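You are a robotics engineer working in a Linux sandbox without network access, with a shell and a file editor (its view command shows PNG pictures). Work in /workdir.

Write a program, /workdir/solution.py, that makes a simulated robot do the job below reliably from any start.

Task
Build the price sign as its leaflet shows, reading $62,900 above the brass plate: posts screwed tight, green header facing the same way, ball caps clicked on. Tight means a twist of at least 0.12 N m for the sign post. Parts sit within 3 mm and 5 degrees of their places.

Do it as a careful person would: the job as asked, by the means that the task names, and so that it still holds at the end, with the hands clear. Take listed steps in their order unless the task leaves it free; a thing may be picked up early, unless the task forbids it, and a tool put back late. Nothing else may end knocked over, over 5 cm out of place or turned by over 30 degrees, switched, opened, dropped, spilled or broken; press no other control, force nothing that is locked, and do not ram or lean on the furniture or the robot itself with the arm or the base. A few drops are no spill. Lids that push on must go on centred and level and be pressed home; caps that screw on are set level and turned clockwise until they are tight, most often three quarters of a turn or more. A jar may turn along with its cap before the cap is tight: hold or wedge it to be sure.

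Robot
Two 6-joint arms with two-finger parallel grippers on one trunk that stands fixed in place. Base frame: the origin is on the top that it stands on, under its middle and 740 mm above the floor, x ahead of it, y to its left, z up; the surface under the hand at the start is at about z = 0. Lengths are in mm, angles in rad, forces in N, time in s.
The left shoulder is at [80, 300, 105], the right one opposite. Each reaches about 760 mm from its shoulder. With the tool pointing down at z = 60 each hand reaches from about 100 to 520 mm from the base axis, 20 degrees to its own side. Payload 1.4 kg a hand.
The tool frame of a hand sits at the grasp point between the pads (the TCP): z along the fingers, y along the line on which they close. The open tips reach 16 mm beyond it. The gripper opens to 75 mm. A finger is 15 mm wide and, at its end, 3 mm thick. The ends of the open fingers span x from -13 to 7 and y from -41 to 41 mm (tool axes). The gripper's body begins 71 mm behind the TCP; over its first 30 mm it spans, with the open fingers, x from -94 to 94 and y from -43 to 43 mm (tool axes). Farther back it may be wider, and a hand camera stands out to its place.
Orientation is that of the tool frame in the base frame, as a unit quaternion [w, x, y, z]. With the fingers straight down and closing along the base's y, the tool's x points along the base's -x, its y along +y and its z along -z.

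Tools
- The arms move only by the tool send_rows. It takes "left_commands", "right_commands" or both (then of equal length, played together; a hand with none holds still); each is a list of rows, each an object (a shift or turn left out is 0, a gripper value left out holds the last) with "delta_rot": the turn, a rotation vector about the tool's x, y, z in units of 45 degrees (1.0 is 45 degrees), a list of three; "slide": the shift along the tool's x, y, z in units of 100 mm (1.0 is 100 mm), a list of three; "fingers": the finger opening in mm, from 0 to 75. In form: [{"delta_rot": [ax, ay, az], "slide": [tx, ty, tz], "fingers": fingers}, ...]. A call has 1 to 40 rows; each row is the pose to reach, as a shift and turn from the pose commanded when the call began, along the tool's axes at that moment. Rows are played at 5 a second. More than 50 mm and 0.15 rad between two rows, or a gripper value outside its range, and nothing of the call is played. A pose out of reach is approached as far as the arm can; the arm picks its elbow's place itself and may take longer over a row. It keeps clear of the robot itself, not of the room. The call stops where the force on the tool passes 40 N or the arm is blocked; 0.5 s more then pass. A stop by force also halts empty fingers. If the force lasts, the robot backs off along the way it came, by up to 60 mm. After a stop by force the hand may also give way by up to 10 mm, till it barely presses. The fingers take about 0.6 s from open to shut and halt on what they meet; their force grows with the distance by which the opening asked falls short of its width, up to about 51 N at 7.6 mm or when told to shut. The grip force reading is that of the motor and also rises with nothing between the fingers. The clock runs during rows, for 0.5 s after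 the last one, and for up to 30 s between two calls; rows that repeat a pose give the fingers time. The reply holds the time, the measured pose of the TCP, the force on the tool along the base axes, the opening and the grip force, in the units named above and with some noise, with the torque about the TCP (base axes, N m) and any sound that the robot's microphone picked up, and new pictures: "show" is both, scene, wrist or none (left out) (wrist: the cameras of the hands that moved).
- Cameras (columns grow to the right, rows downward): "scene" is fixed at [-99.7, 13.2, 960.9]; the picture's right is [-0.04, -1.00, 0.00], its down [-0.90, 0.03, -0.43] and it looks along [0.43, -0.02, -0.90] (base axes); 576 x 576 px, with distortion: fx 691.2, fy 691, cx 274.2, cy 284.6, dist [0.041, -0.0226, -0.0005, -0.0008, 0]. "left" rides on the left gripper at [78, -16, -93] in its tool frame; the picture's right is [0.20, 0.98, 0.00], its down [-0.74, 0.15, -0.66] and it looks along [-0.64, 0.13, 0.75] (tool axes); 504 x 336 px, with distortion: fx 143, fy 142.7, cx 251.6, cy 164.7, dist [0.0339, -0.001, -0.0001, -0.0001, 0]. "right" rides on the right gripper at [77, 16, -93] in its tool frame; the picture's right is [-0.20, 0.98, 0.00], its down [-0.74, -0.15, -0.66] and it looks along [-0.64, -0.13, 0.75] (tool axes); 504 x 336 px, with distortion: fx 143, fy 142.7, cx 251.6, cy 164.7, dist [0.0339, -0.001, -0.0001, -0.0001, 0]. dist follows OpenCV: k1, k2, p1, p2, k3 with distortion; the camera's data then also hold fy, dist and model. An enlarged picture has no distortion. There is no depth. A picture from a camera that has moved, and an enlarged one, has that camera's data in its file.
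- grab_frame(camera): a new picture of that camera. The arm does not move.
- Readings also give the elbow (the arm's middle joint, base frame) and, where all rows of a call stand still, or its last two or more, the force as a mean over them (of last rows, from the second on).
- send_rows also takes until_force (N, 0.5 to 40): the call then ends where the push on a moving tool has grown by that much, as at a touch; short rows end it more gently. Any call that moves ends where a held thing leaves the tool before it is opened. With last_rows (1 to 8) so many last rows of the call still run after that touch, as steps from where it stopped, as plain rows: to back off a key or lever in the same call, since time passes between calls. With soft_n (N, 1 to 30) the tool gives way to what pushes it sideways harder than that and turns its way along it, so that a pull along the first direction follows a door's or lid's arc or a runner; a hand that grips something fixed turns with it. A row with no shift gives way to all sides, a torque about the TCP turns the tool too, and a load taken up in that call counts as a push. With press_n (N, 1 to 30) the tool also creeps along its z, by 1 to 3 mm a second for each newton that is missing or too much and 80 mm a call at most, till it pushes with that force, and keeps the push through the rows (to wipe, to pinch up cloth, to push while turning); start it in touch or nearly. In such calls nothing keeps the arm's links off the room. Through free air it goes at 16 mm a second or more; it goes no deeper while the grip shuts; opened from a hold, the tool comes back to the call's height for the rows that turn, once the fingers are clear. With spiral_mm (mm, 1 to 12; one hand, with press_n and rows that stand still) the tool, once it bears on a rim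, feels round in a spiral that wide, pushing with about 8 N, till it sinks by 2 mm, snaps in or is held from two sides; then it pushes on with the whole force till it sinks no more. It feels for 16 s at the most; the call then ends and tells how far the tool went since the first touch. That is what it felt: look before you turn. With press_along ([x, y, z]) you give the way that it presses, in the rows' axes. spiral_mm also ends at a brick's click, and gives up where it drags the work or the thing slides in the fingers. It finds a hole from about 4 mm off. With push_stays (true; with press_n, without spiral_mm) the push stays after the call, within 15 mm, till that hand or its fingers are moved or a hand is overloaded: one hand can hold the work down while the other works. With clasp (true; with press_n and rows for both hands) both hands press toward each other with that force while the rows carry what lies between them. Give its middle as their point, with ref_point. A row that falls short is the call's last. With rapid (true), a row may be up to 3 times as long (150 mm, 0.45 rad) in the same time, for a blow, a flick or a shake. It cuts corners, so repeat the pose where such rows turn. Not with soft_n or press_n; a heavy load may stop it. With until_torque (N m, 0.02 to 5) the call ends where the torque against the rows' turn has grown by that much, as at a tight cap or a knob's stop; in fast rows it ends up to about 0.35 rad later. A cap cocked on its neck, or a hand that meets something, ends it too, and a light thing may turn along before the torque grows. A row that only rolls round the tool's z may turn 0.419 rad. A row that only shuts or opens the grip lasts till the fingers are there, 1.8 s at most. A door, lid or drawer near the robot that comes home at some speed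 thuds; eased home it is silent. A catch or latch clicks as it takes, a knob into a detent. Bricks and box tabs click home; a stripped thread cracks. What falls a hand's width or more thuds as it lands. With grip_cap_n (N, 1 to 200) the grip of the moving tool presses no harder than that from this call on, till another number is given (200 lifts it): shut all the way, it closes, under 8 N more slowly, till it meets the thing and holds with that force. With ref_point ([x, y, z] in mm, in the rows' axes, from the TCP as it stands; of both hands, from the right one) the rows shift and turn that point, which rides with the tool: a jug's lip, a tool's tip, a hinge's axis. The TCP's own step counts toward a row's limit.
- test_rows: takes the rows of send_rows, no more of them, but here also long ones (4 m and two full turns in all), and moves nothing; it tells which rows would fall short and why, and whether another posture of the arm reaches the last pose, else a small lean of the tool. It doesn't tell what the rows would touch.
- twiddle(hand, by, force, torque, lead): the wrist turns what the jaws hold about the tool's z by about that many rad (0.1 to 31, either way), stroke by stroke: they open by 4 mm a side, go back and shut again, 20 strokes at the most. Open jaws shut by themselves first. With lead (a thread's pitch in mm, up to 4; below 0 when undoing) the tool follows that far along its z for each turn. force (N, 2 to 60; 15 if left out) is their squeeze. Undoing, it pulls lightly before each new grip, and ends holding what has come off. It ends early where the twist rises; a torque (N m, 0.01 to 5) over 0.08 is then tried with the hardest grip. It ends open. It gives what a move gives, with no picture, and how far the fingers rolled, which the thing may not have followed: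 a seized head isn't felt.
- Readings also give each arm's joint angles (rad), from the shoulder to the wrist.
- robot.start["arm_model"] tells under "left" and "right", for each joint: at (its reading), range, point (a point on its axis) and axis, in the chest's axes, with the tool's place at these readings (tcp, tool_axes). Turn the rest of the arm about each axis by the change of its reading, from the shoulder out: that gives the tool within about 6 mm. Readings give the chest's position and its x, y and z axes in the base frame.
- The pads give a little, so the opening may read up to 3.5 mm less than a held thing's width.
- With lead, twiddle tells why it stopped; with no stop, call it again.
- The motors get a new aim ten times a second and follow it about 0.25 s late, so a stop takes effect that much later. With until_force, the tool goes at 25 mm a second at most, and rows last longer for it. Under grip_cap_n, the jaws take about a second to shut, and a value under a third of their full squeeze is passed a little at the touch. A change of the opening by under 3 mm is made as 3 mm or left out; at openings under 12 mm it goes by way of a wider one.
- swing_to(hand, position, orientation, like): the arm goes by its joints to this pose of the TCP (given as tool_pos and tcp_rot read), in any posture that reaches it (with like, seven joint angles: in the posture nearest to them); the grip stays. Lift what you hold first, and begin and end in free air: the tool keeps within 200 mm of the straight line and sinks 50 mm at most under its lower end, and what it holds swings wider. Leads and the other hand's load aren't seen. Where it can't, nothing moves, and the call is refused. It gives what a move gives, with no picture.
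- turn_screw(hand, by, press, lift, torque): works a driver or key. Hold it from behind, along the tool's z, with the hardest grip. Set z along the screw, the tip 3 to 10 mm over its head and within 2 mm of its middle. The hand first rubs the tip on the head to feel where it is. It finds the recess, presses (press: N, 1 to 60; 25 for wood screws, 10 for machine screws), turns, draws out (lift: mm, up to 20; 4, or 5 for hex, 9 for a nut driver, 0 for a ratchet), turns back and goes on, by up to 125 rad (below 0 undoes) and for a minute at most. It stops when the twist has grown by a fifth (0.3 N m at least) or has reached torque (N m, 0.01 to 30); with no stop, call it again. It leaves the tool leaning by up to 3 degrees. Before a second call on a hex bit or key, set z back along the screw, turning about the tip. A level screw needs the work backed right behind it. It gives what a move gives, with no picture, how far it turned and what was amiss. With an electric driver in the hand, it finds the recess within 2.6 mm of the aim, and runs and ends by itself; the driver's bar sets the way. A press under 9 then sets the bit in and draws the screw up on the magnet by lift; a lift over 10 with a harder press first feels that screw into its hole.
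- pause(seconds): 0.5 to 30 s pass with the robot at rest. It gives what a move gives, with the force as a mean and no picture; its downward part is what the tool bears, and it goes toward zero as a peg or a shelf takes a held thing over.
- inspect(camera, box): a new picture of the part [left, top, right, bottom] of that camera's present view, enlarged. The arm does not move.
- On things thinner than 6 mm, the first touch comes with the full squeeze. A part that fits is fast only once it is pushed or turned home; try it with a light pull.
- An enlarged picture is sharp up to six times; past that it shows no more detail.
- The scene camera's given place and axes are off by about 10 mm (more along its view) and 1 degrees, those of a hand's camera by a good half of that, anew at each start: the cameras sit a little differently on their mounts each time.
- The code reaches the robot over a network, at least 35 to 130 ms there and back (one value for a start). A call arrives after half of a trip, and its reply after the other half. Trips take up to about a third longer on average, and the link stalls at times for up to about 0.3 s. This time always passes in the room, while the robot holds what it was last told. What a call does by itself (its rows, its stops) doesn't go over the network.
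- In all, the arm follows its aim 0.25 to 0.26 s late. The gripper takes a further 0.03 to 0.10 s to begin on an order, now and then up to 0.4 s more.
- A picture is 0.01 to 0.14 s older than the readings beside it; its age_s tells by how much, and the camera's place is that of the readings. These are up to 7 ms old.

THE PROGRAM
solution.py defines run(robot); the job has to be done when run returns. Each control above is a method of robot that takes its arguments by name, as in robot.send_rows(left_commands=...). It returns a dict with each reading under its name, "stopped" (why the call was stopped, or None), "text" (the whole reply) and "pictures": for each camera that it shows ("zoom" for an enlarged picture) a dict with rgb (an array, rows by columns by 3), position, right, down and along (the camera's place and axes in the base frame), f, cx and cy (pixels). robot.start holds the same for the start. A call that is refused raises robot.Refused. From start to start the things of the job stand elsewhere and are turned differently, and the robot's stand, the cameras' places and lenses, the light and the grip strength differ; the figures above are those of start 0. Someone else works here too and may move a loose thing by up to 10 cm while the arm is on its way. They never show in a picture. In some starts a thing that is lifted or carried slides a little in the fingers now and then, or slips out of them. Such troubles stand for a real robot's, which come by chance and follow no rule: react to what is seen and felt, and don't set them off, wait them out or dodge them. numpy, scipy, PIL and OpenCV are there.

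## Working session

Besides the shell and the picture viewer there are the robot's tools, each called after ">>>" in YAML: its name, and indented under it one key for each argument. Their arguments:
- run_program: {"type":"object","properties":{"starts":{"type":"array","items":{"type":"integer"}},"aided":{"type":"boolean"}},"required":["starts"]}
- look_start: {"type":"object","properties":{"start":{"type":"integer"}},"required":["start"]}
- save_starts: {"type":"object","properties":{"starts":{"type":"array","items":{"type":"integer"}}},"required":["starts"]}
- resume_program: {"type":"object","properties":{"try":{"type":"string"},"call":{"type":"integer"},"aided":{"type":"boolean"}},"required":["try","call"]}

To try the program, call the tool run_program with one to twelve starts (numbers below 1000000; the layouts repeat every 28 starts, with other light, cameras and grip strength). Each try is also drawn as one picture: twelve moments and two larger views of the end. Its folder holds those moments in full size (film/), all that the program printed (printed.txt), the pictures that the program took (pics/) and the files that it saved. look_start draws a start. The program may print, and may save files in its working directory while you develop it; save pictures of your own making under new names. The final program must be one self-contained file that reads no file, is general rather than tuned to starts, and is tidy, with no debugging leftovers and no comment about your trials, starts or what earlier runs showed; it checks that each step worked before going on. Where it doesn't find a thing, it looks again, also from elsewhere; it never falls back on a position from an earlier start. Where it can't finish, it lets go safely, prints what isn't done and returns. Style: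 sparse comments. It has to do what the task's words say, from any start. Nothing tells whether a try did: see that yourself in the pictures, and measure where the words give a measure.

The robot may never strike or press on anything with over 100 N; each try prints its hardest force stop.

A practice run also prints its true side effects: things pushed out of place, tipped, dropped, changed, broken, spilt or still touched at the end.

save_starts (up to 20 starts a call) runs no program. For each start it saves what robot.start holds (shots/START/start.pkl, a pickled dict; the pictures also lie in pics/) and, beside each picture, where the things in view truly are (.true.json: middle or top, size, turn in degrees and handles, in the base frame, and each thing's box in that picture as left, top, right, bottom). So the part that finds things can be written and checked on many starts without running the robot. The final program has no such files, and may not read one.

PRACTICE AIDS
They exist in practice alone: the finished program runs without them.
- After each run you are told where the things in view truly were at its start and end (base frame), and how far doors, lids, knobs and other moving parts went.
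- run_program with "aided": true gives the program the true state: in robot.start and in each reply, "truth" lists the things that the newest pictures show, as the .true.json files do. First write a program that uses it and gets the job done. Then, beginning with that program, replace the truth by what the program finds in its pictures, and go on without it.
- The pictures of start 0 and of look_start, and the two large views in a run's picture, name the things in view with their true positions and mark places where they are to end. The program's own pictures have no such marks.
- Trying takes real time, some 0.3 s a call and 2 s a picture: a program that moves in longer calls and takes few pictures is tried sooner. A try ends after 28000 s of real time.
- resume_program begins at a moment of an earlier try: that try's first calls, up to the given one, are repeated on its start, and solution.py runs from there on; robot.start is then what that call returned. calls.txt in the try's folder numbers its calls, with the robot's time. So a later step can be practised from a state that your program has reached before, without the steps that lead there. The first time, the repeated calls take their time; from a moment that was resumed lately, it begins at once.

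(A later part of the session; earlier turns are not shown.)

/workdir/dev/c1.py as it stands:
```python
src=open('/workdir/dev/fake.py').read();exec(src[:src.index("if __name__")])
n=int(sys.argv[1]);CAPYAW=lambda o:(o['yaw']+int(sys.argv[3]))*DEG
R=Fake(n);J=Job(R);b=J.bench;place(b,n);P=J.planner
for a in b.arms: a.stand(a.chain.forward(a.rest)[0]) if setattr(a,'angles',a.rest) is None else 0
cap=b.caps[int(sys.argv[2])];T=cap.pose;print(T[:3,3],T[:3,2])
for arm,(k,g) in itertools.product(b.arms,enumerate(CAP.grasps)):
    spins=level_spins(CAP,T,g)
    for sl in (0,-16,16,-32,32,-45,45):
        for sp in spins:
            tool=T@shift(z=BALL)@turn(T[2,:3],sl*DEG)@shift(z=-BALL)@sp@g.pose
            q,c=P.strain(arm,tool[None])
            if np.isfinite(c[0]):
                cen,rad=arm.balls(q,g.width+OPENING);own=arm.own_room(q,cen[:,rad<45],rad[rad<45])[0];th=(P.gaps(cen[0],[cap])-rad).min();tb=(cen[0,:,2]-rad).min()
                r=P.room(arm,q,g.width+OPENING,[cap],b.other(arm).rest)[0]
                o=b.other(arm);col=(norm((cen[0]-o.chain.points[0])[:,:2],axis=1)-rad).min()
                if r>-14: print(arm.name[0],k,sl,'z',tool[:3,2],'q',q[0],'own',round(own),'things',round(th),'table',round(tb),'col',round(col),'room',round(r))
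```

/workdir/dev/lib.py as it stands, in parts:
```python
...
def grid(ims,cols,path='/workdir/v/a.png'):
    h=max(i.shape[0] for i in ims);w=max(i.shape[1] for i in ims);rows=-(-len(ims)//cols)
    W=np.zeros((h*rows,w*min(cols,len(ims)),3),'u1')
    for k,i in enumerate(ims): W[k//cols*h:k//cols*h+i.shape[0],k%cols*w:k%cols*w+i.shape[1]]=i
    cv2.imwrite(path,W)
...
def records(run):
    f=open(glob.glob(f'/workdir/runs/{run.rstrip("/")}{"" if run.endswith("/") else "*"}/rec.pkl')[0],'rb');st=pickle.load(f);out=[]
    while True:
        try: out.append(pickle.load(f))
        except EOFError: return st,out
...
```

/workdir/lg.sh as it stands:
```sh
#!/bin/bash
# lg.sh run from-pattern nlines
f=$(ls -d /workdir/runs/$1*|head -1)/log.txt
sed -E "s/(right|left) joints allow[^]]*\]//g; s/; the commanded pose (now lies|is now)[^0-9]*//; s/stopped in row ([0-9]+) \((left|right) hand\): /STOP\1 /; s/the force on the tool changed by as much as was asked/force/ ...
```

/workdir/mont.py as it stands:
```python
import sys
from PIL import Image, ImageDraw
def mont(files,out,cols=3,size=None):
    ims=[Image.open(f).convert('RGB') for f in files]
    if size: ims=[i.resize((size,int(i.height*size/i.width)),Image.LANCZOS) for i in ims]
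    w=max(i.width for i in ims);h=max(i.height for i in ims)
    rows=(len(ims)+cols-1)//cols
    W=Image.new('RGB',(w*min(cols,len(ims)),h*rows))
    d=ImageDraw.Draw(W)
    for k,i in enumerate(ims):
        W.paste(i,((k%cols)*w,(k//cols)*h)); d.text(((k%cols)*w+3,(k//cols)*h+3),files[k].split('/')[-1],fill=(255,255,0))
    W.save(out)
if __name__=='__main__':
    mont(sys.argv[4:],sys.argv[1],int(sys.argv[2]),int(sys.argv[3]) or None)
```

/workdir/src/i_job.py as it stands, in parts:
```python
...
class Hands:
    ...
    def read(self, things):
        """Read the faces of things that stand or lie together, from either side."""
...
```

```bash
cd /workdir; d=runs/020_start57; python3 mont.py v/a.png 3 504 $d/s193.jpg $d/s194.jpg $d/s195.jpg $d/s196.jpg $d/s199.jpg $d/s201.jpg $d/s202.jpg $d/s204.jpg $d/s205.jpg
```

```text
(no output)
```

View /workdir/v/a.png

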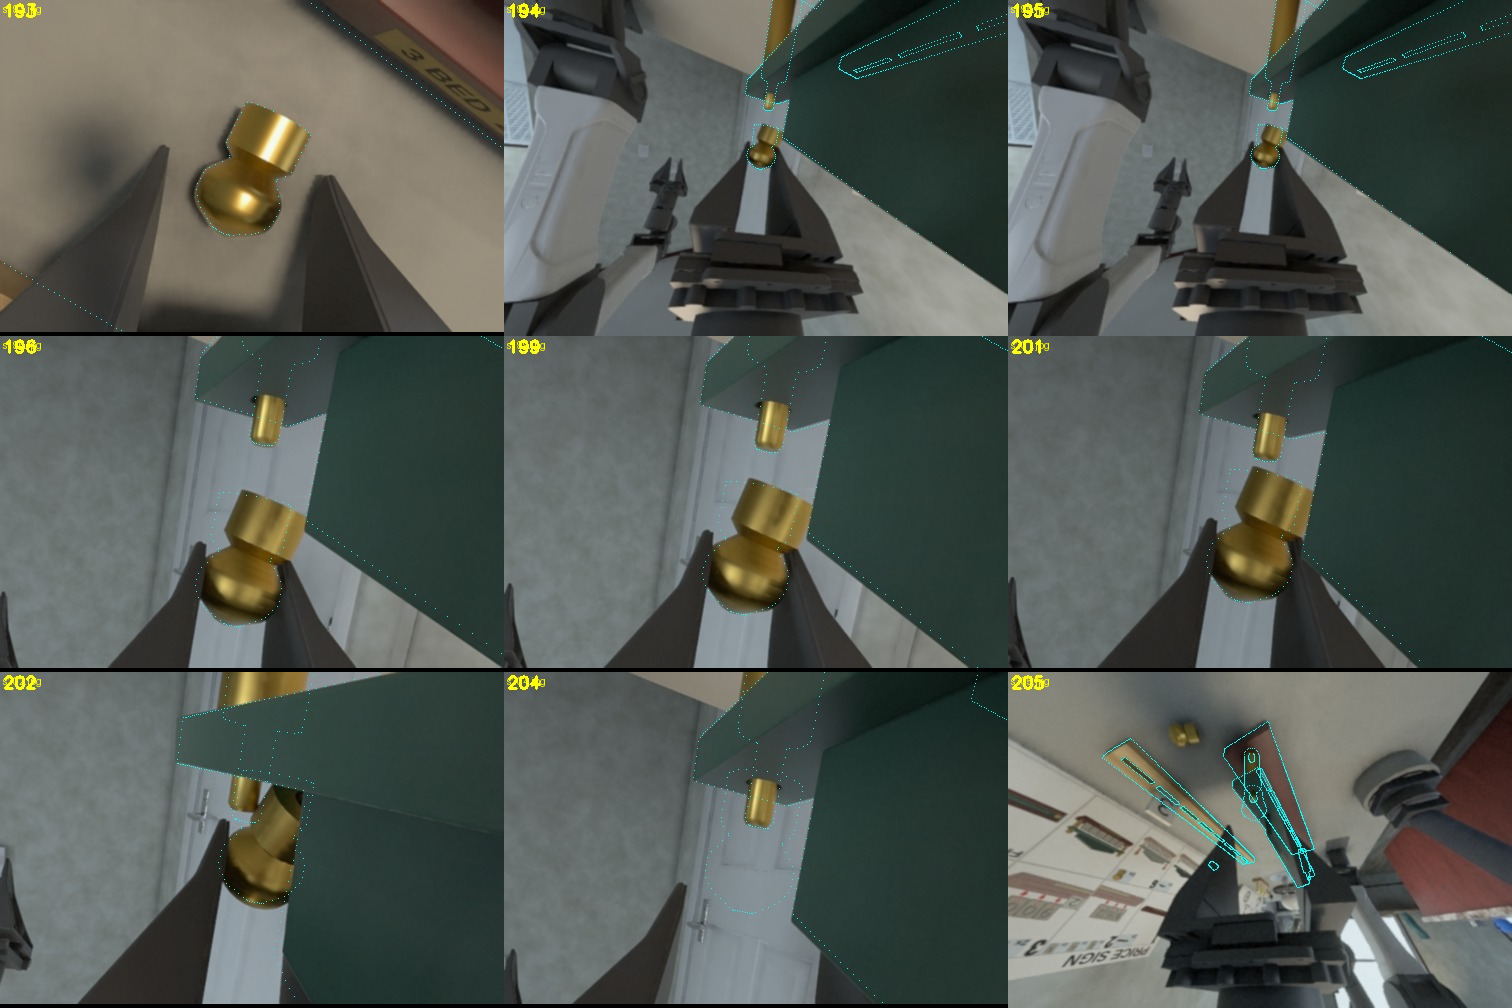

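```bash
cd /workdir; grep -E "^small|^TROUBLE|^large" runs/020_start59/log.txt | cut -c1-100 | head -14; ./lg.sh 020_start59 "TROUBLE" 24 | cut -c1-140;  ./lg.sh 020_start80 "TROUBLE" 1; grep -B14 -m1 TROUBLE runs/020_start80/log.txt | sed -E 's/right joints allow[^]]*\]//' | cut -c1-330
```

```text
large leaflet 21309 0.67 [479. -76.   0.] -89
large plinth 7685 0.89 [140.   5.   0.] 112
large rack 2847 0.49 [374. -80.   0.] 92
large header 1460 0.36 [ 444. -109.    0.] 88
small post 8444 0.9 [295. 136.   0.] [0. 0. 1.]
small cap 6519 0.92 [ 349. -426.   10.] [0.93 0.35 0.09]
small cap 6807 0.93 [441. 213.  10.] [-0.5   0.86  0.09]
TROUBLE the part was not found
TROUBLE the part was not found
TROUBLE the part was not found
TROUBLE the part was not found
TROUBLE the part was not found
TROUBLE the part was not found
TROUBLE the part was not found
  left 4 rows {} at [ 95.8 157.  181.4] F [ 0.3  0.4 -1.4] M [0.03 0.02 0.04] gap 41.8 None 367.9
  left 18 rows {} at [148.7 547.  260.9] F [0.  0.9 2. ] M [-0.07  0.01  0.03] gap 41.8 None 372.3
slid plinth [ 1.9 -0.2  0. ]
  saw {'plinth': 0.87}
slid rack [0. 0. 0.]
  saw {'rack': 0.97}
slid header [-0.3 -2.   0. ]
  saw {'header': 1.0}
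  saw {'cap': 0.86}
  saw {'cap': 0.96}
SIGNS ['0', '9', '5', '$', '2', '0', '3', '6'] heading
STEP right post
TROUBLE the part was not found
slid plinth [-0.  0.  0.]
  saw {'plinth': 0.88}
slid rack [0. 0. 0.]
  saw {'rack': 0.96}
slid header [-0.3 -2.   0. ]
  saw {'header': 1.0}
  saw {'cap': 0.89}
  saw {'cap': 0.96}
SIGNS ['0', '9', '5', '$', '2', '0', '3', '6'] heading
STEP right post
TROUBLE the right arm fell short
  POSTZ 0.53
   #446 test_rows right hand would fall short: row 17, 18, 19, 20, 21, 22, 23, 24, 25, 26, 27, 28, 29, 30, 31, 32, 33, 34 (row 17: the arm would meet the robot's body; short by 1.0 mm and 0.14 rad; another posture of the arm reaches the last pose)
   #447 send_rows  stopped in row 6 (right hand): the torque grew by the amount asked; the commanded pose is now the measured one
  right 13 rows {'until_torque': 0.2} at [ 150.4 -248.6   96.9] F [-1.5  1.5  1.9] M [ 0.05 -0.15 -0.13] gap 19.8 stopped in row 6 (right hand): the torque grew by the amount asked; the commanded pose is now the measured one 649.8
  STROKE 0.16 True 85.7
   #448 test_rows right hand would fall short: row 16, 17, 18, 19, 20, 21, 22, 23, 24, 25, 26, 27, 28, 29, 30, 31, 32, 33, 34 (row 16: the arm would meet the robot's body; short by 1.0 mm and 0.122 rad; another posture of the arm reaches the last pose)
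   #449 send_rows  stopped in row 3 (right hand): the torque grew by the amount asked; the commanded pose is now the measured one
  right 13 rows {'until_torque': 0.2} at [ 150.3 -248.4   97. ] F [-1.2  0.4 -0.2] M [ 0.08 -0.1  -0.06] gap 19.8 stopped in row 3 (right hand): the torque grew by the amount asked; the commanded pose is now the measured one 651.3
  STROKE 0.03 True 85.7
   #450 send_rows 
  right 3 rows {} at [ 150.6 -248.2   97. ] F [ 0.4  0.3 -0.3] M [0.   0.   0.01] gap 41.7 None 652.8
   #451 send_rows right hand out of reach, approached as far as the arm can: row 3 (row 3: joint 4 at its end (1 is at the shoulder); short by 4.0 mm and 0.0 rad) 
  right 5 rows {} at [ 150.4 -249.2  123.4] F [-0.8 -0.2 -1.5] M [ 0.03 -0.04  0.01] gap 41.7 None 654.0
  err [ -0.19  -0.95 -24.9 ] [-0.12  0.04 -0.15]
TROUBLE the right arm fell short
```

```bash
cd /workdir; grep -E "^small cap|^TROUBLE|^PICK cap|^PUT cap|^STEP.*cap|BARRED" runs/020_start68/log.txt | cut -c1-120 | uniq | head -20; ./lg.sh 020_start68 "PUT cap" 200 | grep -E "saw .'cap|left \[|LOOS|TROUBLE" | cut -c1-60 | awk 'NR<14 || /saw/' | head -30;  grep -E "^small cap|^TROUBLE|^PICK cap|^PUT cap|^STEP.*cap|BARRED" runs/020_start76/log.txt | cut -c1-120 | uniq | head -24
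```

```text
small cap 12475 0.92 [ 234. -314.   10.] [ 0.93 -0.35  0.09]
small cap 12232 0.89 [111. 198.  10.] [-0.21  0.97  0.09]
STEP left cap
PICK cap None right 8 [ 240.7 -310.1   10.4]
PUT cap right [ 255.5 -163.6  107.8]
TROUBLE the cap would not go into its place
STEP left cap
PUT cap right [ 300.  -300.    10.4]
PICK cap None right 11 [ 308.6 -295.9   10.4]
PUT cap right [ 420.  -300.    10.4]
PICK cap None right 5 [ 419.6 -299.9   10.4]
PUT cap right [ 255.9 -164.   107.8]
STEP right cap
BARRED [array([ 1.39,  0.99,  0.79,  1.16,  1.07, -1.16])]
TROUBLE no way was found to bring the cap to its place
STEP right cap
TROUBLE no way was found to bring the cap to its place
STEP right cap
TROUBLE no way was found to bring the cap to its place
STEP right cap
  saw {'cap': 0.59, 'rack': 0.77, 'post': 1.0, 'header': 0.7
  saw {'cap': 0.62, 'rack': 0.77, 'post': 1.0, 'header': 0.7
  saw {'cap': 0.38, 'post': 0.85, 'header': 0.48}
  saw {'cap': 0.41, 'post': 0.85, 'header': 0.48}
  saw {'cap': 0.44, 'post': 0.8, 'header': 0.51}
  saw {'cap': 0.39, 'post': 0.8, 'header': 0.51}
  saw {'cap': 0.46, 'post': 0.31, 'header': 0.49}
  saw {'cap': 0.46, 'header': 0.49}
  saw {'cap': 0.41, 'post': 0.31, 'header': 0.49}
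  saw {'cap': 0.41, 'header': 0.49}
  left [ 7.34  3.96 15.98 -0.33] [-2.1 -1.   8. ]
  left [ 7.99  4.02 15.65 -0.34] [-2.2 -1.3  8.6]
  left [ 6.16  2.92 15.57 -0.01] [-1.8 -1.2  6.5]
  saw {'cap': 0.44, 'post': 0.79, 'header': 0.52}
  saw {'cap': 0.41, 'post': 0.79, 'header': 0.52}
  saw {'cap': 0.42, 'post': 0.49, 'header': 0.49}
  saw {'cap': 0.37, 'post': 0.49, 'header': 0.49}
  saw {'cap': 0.43, 'post': 0.62, 'header': 0.59}
  saw {'cap': 0.42, 'post': 0.62, 'header': 0.59}
  saw {'cap': 0.41, 'post': 0.76, 'header': 0.5}
  saw {'cap': 0.43, 'post': 0.76, 'header': 0.5}
  saw {'cap': 0.39, 'post': 0.54, 'header': 0.64}
  saw {'cap': 0.34, 'post': 0.54, 'header': 0.64}
  saw {'cap': 0.38, 'post': 0.53, 'header': 0.33}
  saw {'cap': 0.38, 'post': 0.47}
  saw {'cap': 0.3, 'post': 0.53, 'header': 0.33}
  saw {'cap': 0.3, 'post': 0.6, 'header': 0.62}
  saw {'cap': 0.34, 'post': 0.6, 'header': 0.62}
  saw {'cap': 0.08}
  saw {'cap': 0.72}
small cap 7260 0.9 [446. 212.  10.] [ 0.67 -0.74  0.09]
small cap 6379 0.95 [ 144. -293.   10.] [-0.1  -0.99  0.09]
TROUBLE the header would not go into its place
STEP left cap
PICK cap None left 10 [444.5 217.9  10.4]
PUT cap left [120.8  97.8 107.8]
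PICK cap None right 2 [119.   95.8 109.2]
STEP right cap
PICK cap None right 8 [ 144.2 -288.6   10.4]
TROUBLE the right arm fell short
STEP right cap
PICK cap None right 6 [ 144.  -288.6   10.4]
PUT cap right [ 223.1 -210.8  107.8]
PICK cap None right 2 [ 224.  -210.6  111.6]
TROUBLE the cap is not where it was
STEP right cap
PICK cap None right 2 [ 223.9 -210.2  111.6]
TROUBLE the cap is not where it was
STEP right cap
PICK cap None right 2 [ 223.9 -210.1  111.6]
TROUBLE the cap is not where it was
STEP right cap
PICK cap None right 2 [ 223.9 -210.1  111.6]
TROUBLE the cap is not where it was
```

```bash
cd /workdir; python3 dev/c1.py 12 0 180 | cut -c1-150 | awk '$NF>-9' | head -40; grep -B3 BARRED runs/020_start68/log.txt | cut -c1-300; ./lg.sh 020_start76 "PICK cap None right 8" 14 | cut -c1-260 | grep -v saw
```

```text
[122.73 199.46  10.36] [-0.21  0.97  0.09]
l 20 0 z [-0.25 -0.06 -0.97] q [ 0.41 -0.27  2.57  1.05  1.42  0.63] own -3 things 14 table 2 col 467 room -5
l 20 0 z [-0.48 -0.11 -0.87] q [0.29 0.03 2.48 1.09 1.32 0.48] own -4 things 14 table 2 col 475 room -8
l 20 -16 z [-0.  0. -1.] q [ 0.7  -0.5   2.62  1.02  1.57  0.63] own -3 things 16 table 3 col 458 room -5
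l 20 -16 z [-0.26  0.02 -0.97] q [ 0.54 -0.21  2.53  1.05  1.45  0.48] own 4 things 7 table 2 col 471 room 2
l 20 -16 z [-0.5   0.02 -0.87] q [0.45 0.09 2.42 1.12 1.37 0.38] own 2 things -1 table 2 col 473 room -1
l 20 -32 z [-0.24  0.09 -0.97] q [ 0.68 -0.17  2.5   1.06  1.48  0.34] own 1 things 5 table 2 col 446 room 1
l 20 -32 z [-0.47  0.16 -0.87] q [0.61 0.13 2.38 1.14 1.43 0.27] own 2 things -8 table 2 col 453 room -8
r 14 0 z [-0.1   0.49 -0.87] q [ 1.43  0.74  1.27  0.63  1.4  -0.31] own 258 things 4 table 2 col 36 room 2
r 14 -16 z [ 0.03  0.5  -0.87] q [ 1.46  0.72  1.3   0.59  1.55 -0.04] own 261 things 11 table 2 col 32 room -2
r 14 16 z [-0.23  0.44 -0.87] q [ 1.4   0.79  1.18  0.75  1.26 -0.59] own 252 things 1 table 2 col 45 room 1
r 14 32 z [-0.35  0.36 -0.87] q [ 1.39  0.87  1.02  0.93  1.15 -0.88] own 236 things 7 table 2 col 47 room 2
r 14 45 z [-0.42  0.27 -0.87] q [ 1.38  0.98  0.81  1.14  1.09 -1.14] own 216 things 11 table 2 col 38 room -2
r 16 -16 z [ 0.05  0.71 -0.71] q [ 1.45  0.55  1.73  0.09  1.54 -0.03] own 266 things 5 table 3 col 54 room 3
r 16 -32 z [ 0.24  0.66 -0.71] q [1.51 0.56 1.7  0.12 1.77 0.21] own 277 things 3 table 3 col 49 room 3
r 16 -45 z [ 0.39  0.59 -0.71] q [1.55 0.59 1.63 0.22 1.95 0.42] own 281 things -7 table 3 col 48 room -7
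r 16 45 z [-0.59  0.39 -0.71] q [ 1.29  0.87  1.09  0.89  0.83 -1.16] own 235 things 4 table 3 col 65 room 3
r 20 -32 z [-0.24  0.09 -0.97] q [1.3  1.1  0.64 1.38 1.31 1.62] own 192 things 5 table 2 col 31 room -7
r 20 -32 z [-0.47  0.16 -0.87] q [1.22 1.12 0.71 1.32 1.05 1.52] own 197 things -8 table 2 col 54 room -8
r 20 45 z [ 0.4   0.58 -0.71] q [1.54 0.59 1.64 0.22 1.97 0.47] own 281 things -5 table 1 col 52 room -5
r 21 -32 z [-0.47  0.16 -0.87] q [ 1.37  1.1   0.57  1.39  1.05 -1.45] own 190 things 16 table 2 col 33 room -2
r 21 -32 z [-0.67  0.22 -0.71] q [ 1.29  1.09  0.67  1.35  0.79 -1.56] own 193 things 10 table 1 col 57 room 1
r 21 -45 z [-0.42  0.26 -0.87] q [ 1.38  0.94  0.88  1.12  1.09 -1.18] own 218 things 11 table 2 col 37 room -2
r 21 -45 z [-0.6   0.36 -0.71] q [ 1.3   0.86  1.11  0.92  0.82 -1.24] own 233 things 6 table 1 col 63 room 1
STEP right cap
   #695 test_rows every row is in reach
   #696 test_rows right hand would fall short: row 17, 20 (row 17: joint 6 at its end (1 is at the shoulder); short by 22.0 mm and 3.613 rad; no clear posture reaches the last pose from here)
BARRED [array([ 1.39,  0.99,  0.79,  1.16,  1.07, -1.16])]
PICK cap None right 8 [ 144.2 -288.6   10.4]
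  right 15 rows {} at [ 306.2 -224.3  223.2] F [1.9 0.6 2. ] M [-0.01 -0.01  0.05] gap 47.8 None 979.9
   #646 send_rows right hand out of reach, approached as far as the arm can: row 14 (row 14: the arm would meet the robot's body; short by 4.0 mm and 0.017 rad) 
  right 15 rows {'show': 'wrist'} at [ 149.6 -316.7   61.9] F [-0.1  0.1  0.8] M [ 0.01  0.   -0.02] gap 47.8 None 983.3
   #647 send_rows right hand out of reach, approached as far as the arm can: row 1 (row 1: the arm would meet the robot's body; short by 12.0 mm and 0.052 rad) 
  right 1 rows {} at [ 149.8 -316.4   61.2] F [0.7 0.  1.3] M [ 0.07 -0.01  0.01] gap 47.8 None 984.4
  err [ 7.36 -1.86  8.02] [-0.66 -0.3  -2.36]
TROUBLE the right arm fell short
  right 3 rows {} at [ 150.3 -316.9   94.7] F [-0.3 -0.4 -1.7] M [ 0.02 -0.05 -0.02] gap 47.8 None 985.7
  right 14 rows {} at [ 138.1 -554.5  264.2] F [-0.1  1.5 -3.3] M [ 0.02 -0.02 -0.03] gap 47.8 None 989.2
slid plinth [-0.  0.  0.]
slid rack [0. 0. 0.]
```

```bash
cd /workdir; ./lg.sh 020_start56 "PUT tile" 40 3 | cut -c1-150 | grep -vE "slid|rows \{\}"; awk '/DROPPED/{f=1} f&&/snap/{printf "%s ", $2; if(++n>14) exit}' runs/020_start56/log.txt
```

```text
PUT tile right [170.2 -45.4  12.5]
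   #89 send_rows  STOP7 the held thing left the tool
  right 11 rows {'show': 'wrist'} at [214.9 -63.3 154.9] F [1.1 2.7 1.5] M [-0.03  0.05  0.01] gap 0.0 STOP7 the held thing left the tool125.0
TROUBLE the right arm was stopped: STOP7 the held thing left the tool
DROPPED tile
  saw {'plinth': 0.93}
  saw {'rack': 0.88}
  saw {'header': 0.97}
  saw {'post': 0.75}
  saw {'post': 0.78}
  saw {'cap': 0.8}
  saw {'cap': 0.84}
small tile 22312 0.72 [539. 117.   4.] [-0.15 -0.99  0.  ]
  saw {'tile': 0.23}
small tile 30901 0.91 [321. 517.   4.] [ 0.1 -1.   0. ]
  saw {'tile': 0.16}
small tile 32451 0.87 [248. -61.   4.] [ 0.34 -0.94  0.  ]
  saw {'tile': 0.7}
   #103 test_rows every row is in reach
  right 23 rows {'show': 'wrist'} at [ 274.9 -120.1   68.7] F [0.  0.9 0.9] M [-0.01  0.03  0.  ] gap 55.3 None 140.1
  saw {'plinth': 0.93, 'rack': 0.88, 'header': 0.72}
  saw {'tile': 0.67, 'plinth': 1.0, 'rack': 1.0}
   glyph [(0.23, '5'), (0.22, '6'), (0.21, '8')]
   glyph [(0.28, '8'), (0.26, '4'), (0.25, '$')]
  saw {'finger': 0.81}
   #108 test_rows every row is in reach
  left 16 rows {'show': 'wrist'} at [278.1 -89.   70.1] F [-2.5  2.2 -0.8] M [ 0.05  0.05 -0.02] gap 55.4 None 153.7
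  saw {'plinth': 0.97, 'rack': 0.87, 'header': 0.62, 'post': 0.9}
  saw {'tile': 0.7, 'plinth': 1.0}
   glyph [(0.18, '5'), (0.16, '9'), (0.16, '6')]
   glyph [(0.23, '2'), (0.2, '0'), (0.19, '1')]
  saw {'finger': 0.65}
SIGNS ['0', '9', '5', '$', None, '0', '3', '6'] heading
37 38 39 40 41 42 43 44 45 46 47 48 49 50 51 
```

```bash
cd /workdir; d=runs/020_start56; python3 mont.py v/a.png 3 500 $d/s046.jpg $d/s047.jpg $d/s049.jpg $d/s044.jpg $d/s045.jpg $d/s048.jpg
```

```text
(no output)
```

View /workdir/v/a.png

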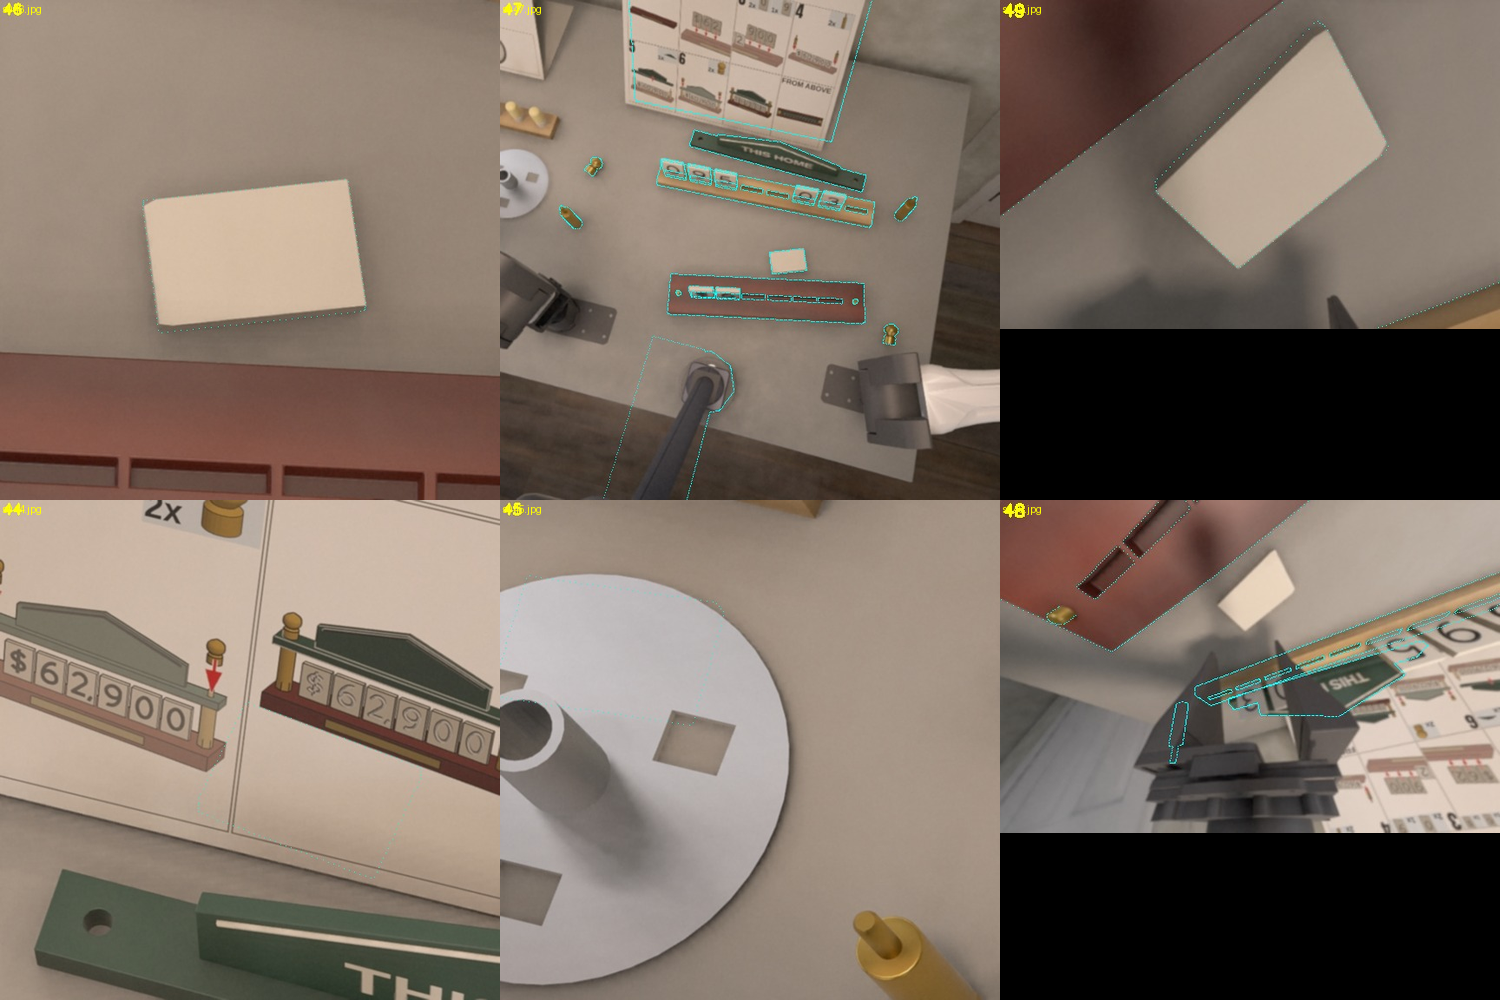

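```bash
cd /workdir; cat > /tmp/z.py <<'EOF'
exec(open('/workdir/dev/lib.py').read())
s,R=records('020_start56/')
ims=[]
for i,(n,k,r) in enumerate(R[89:112],89):
    if isinstance(r,dict) and n=='inspect': ims.append((i,k['camera'],r['pictures']['zoom']['rgb']))
print([(i,c) for i,c,_ in ims])
sc=[x for x in ims if x[1]=='scene'][-1][2];h=[x for x in ims if x[1]!='scene']
a=cv2.resize(sc[180:410,140:450],None,fx=2.4,fy=2.4,interpolation=cv2.INTER_CUBIC)
grid([a[...,::-1],cv2.resize(h[0][2],None,fx=1.5,fy=1.5,interpolation=cv2.INTER_CUBIC)[...,::-1]],2)
print([t for t in R[100][2]['truth'] if 'two' in t['name']])
EOF
python3 /tmp/z.py
```

```text
[(92, 'scene'), (93, 'scene'), (94, 'scene'), (95, 'scene'), (96, 'scene'), (97, 'scene'), (98, 'scene'), (99, 'scene'), (100, 'scene'), (101, 'scene'), (104, 'right'), (105, 'right'), (110, 'left'), (111, 'left')]
[{'name': 'two tile', 'centre': [262.0, -88.0, 5.0], 'size': [42.0, 9.0, 66.0], 'yaw': 20.0, 'tilt': 90, 'foot_top_z': [0.0, 9.0]}]
```

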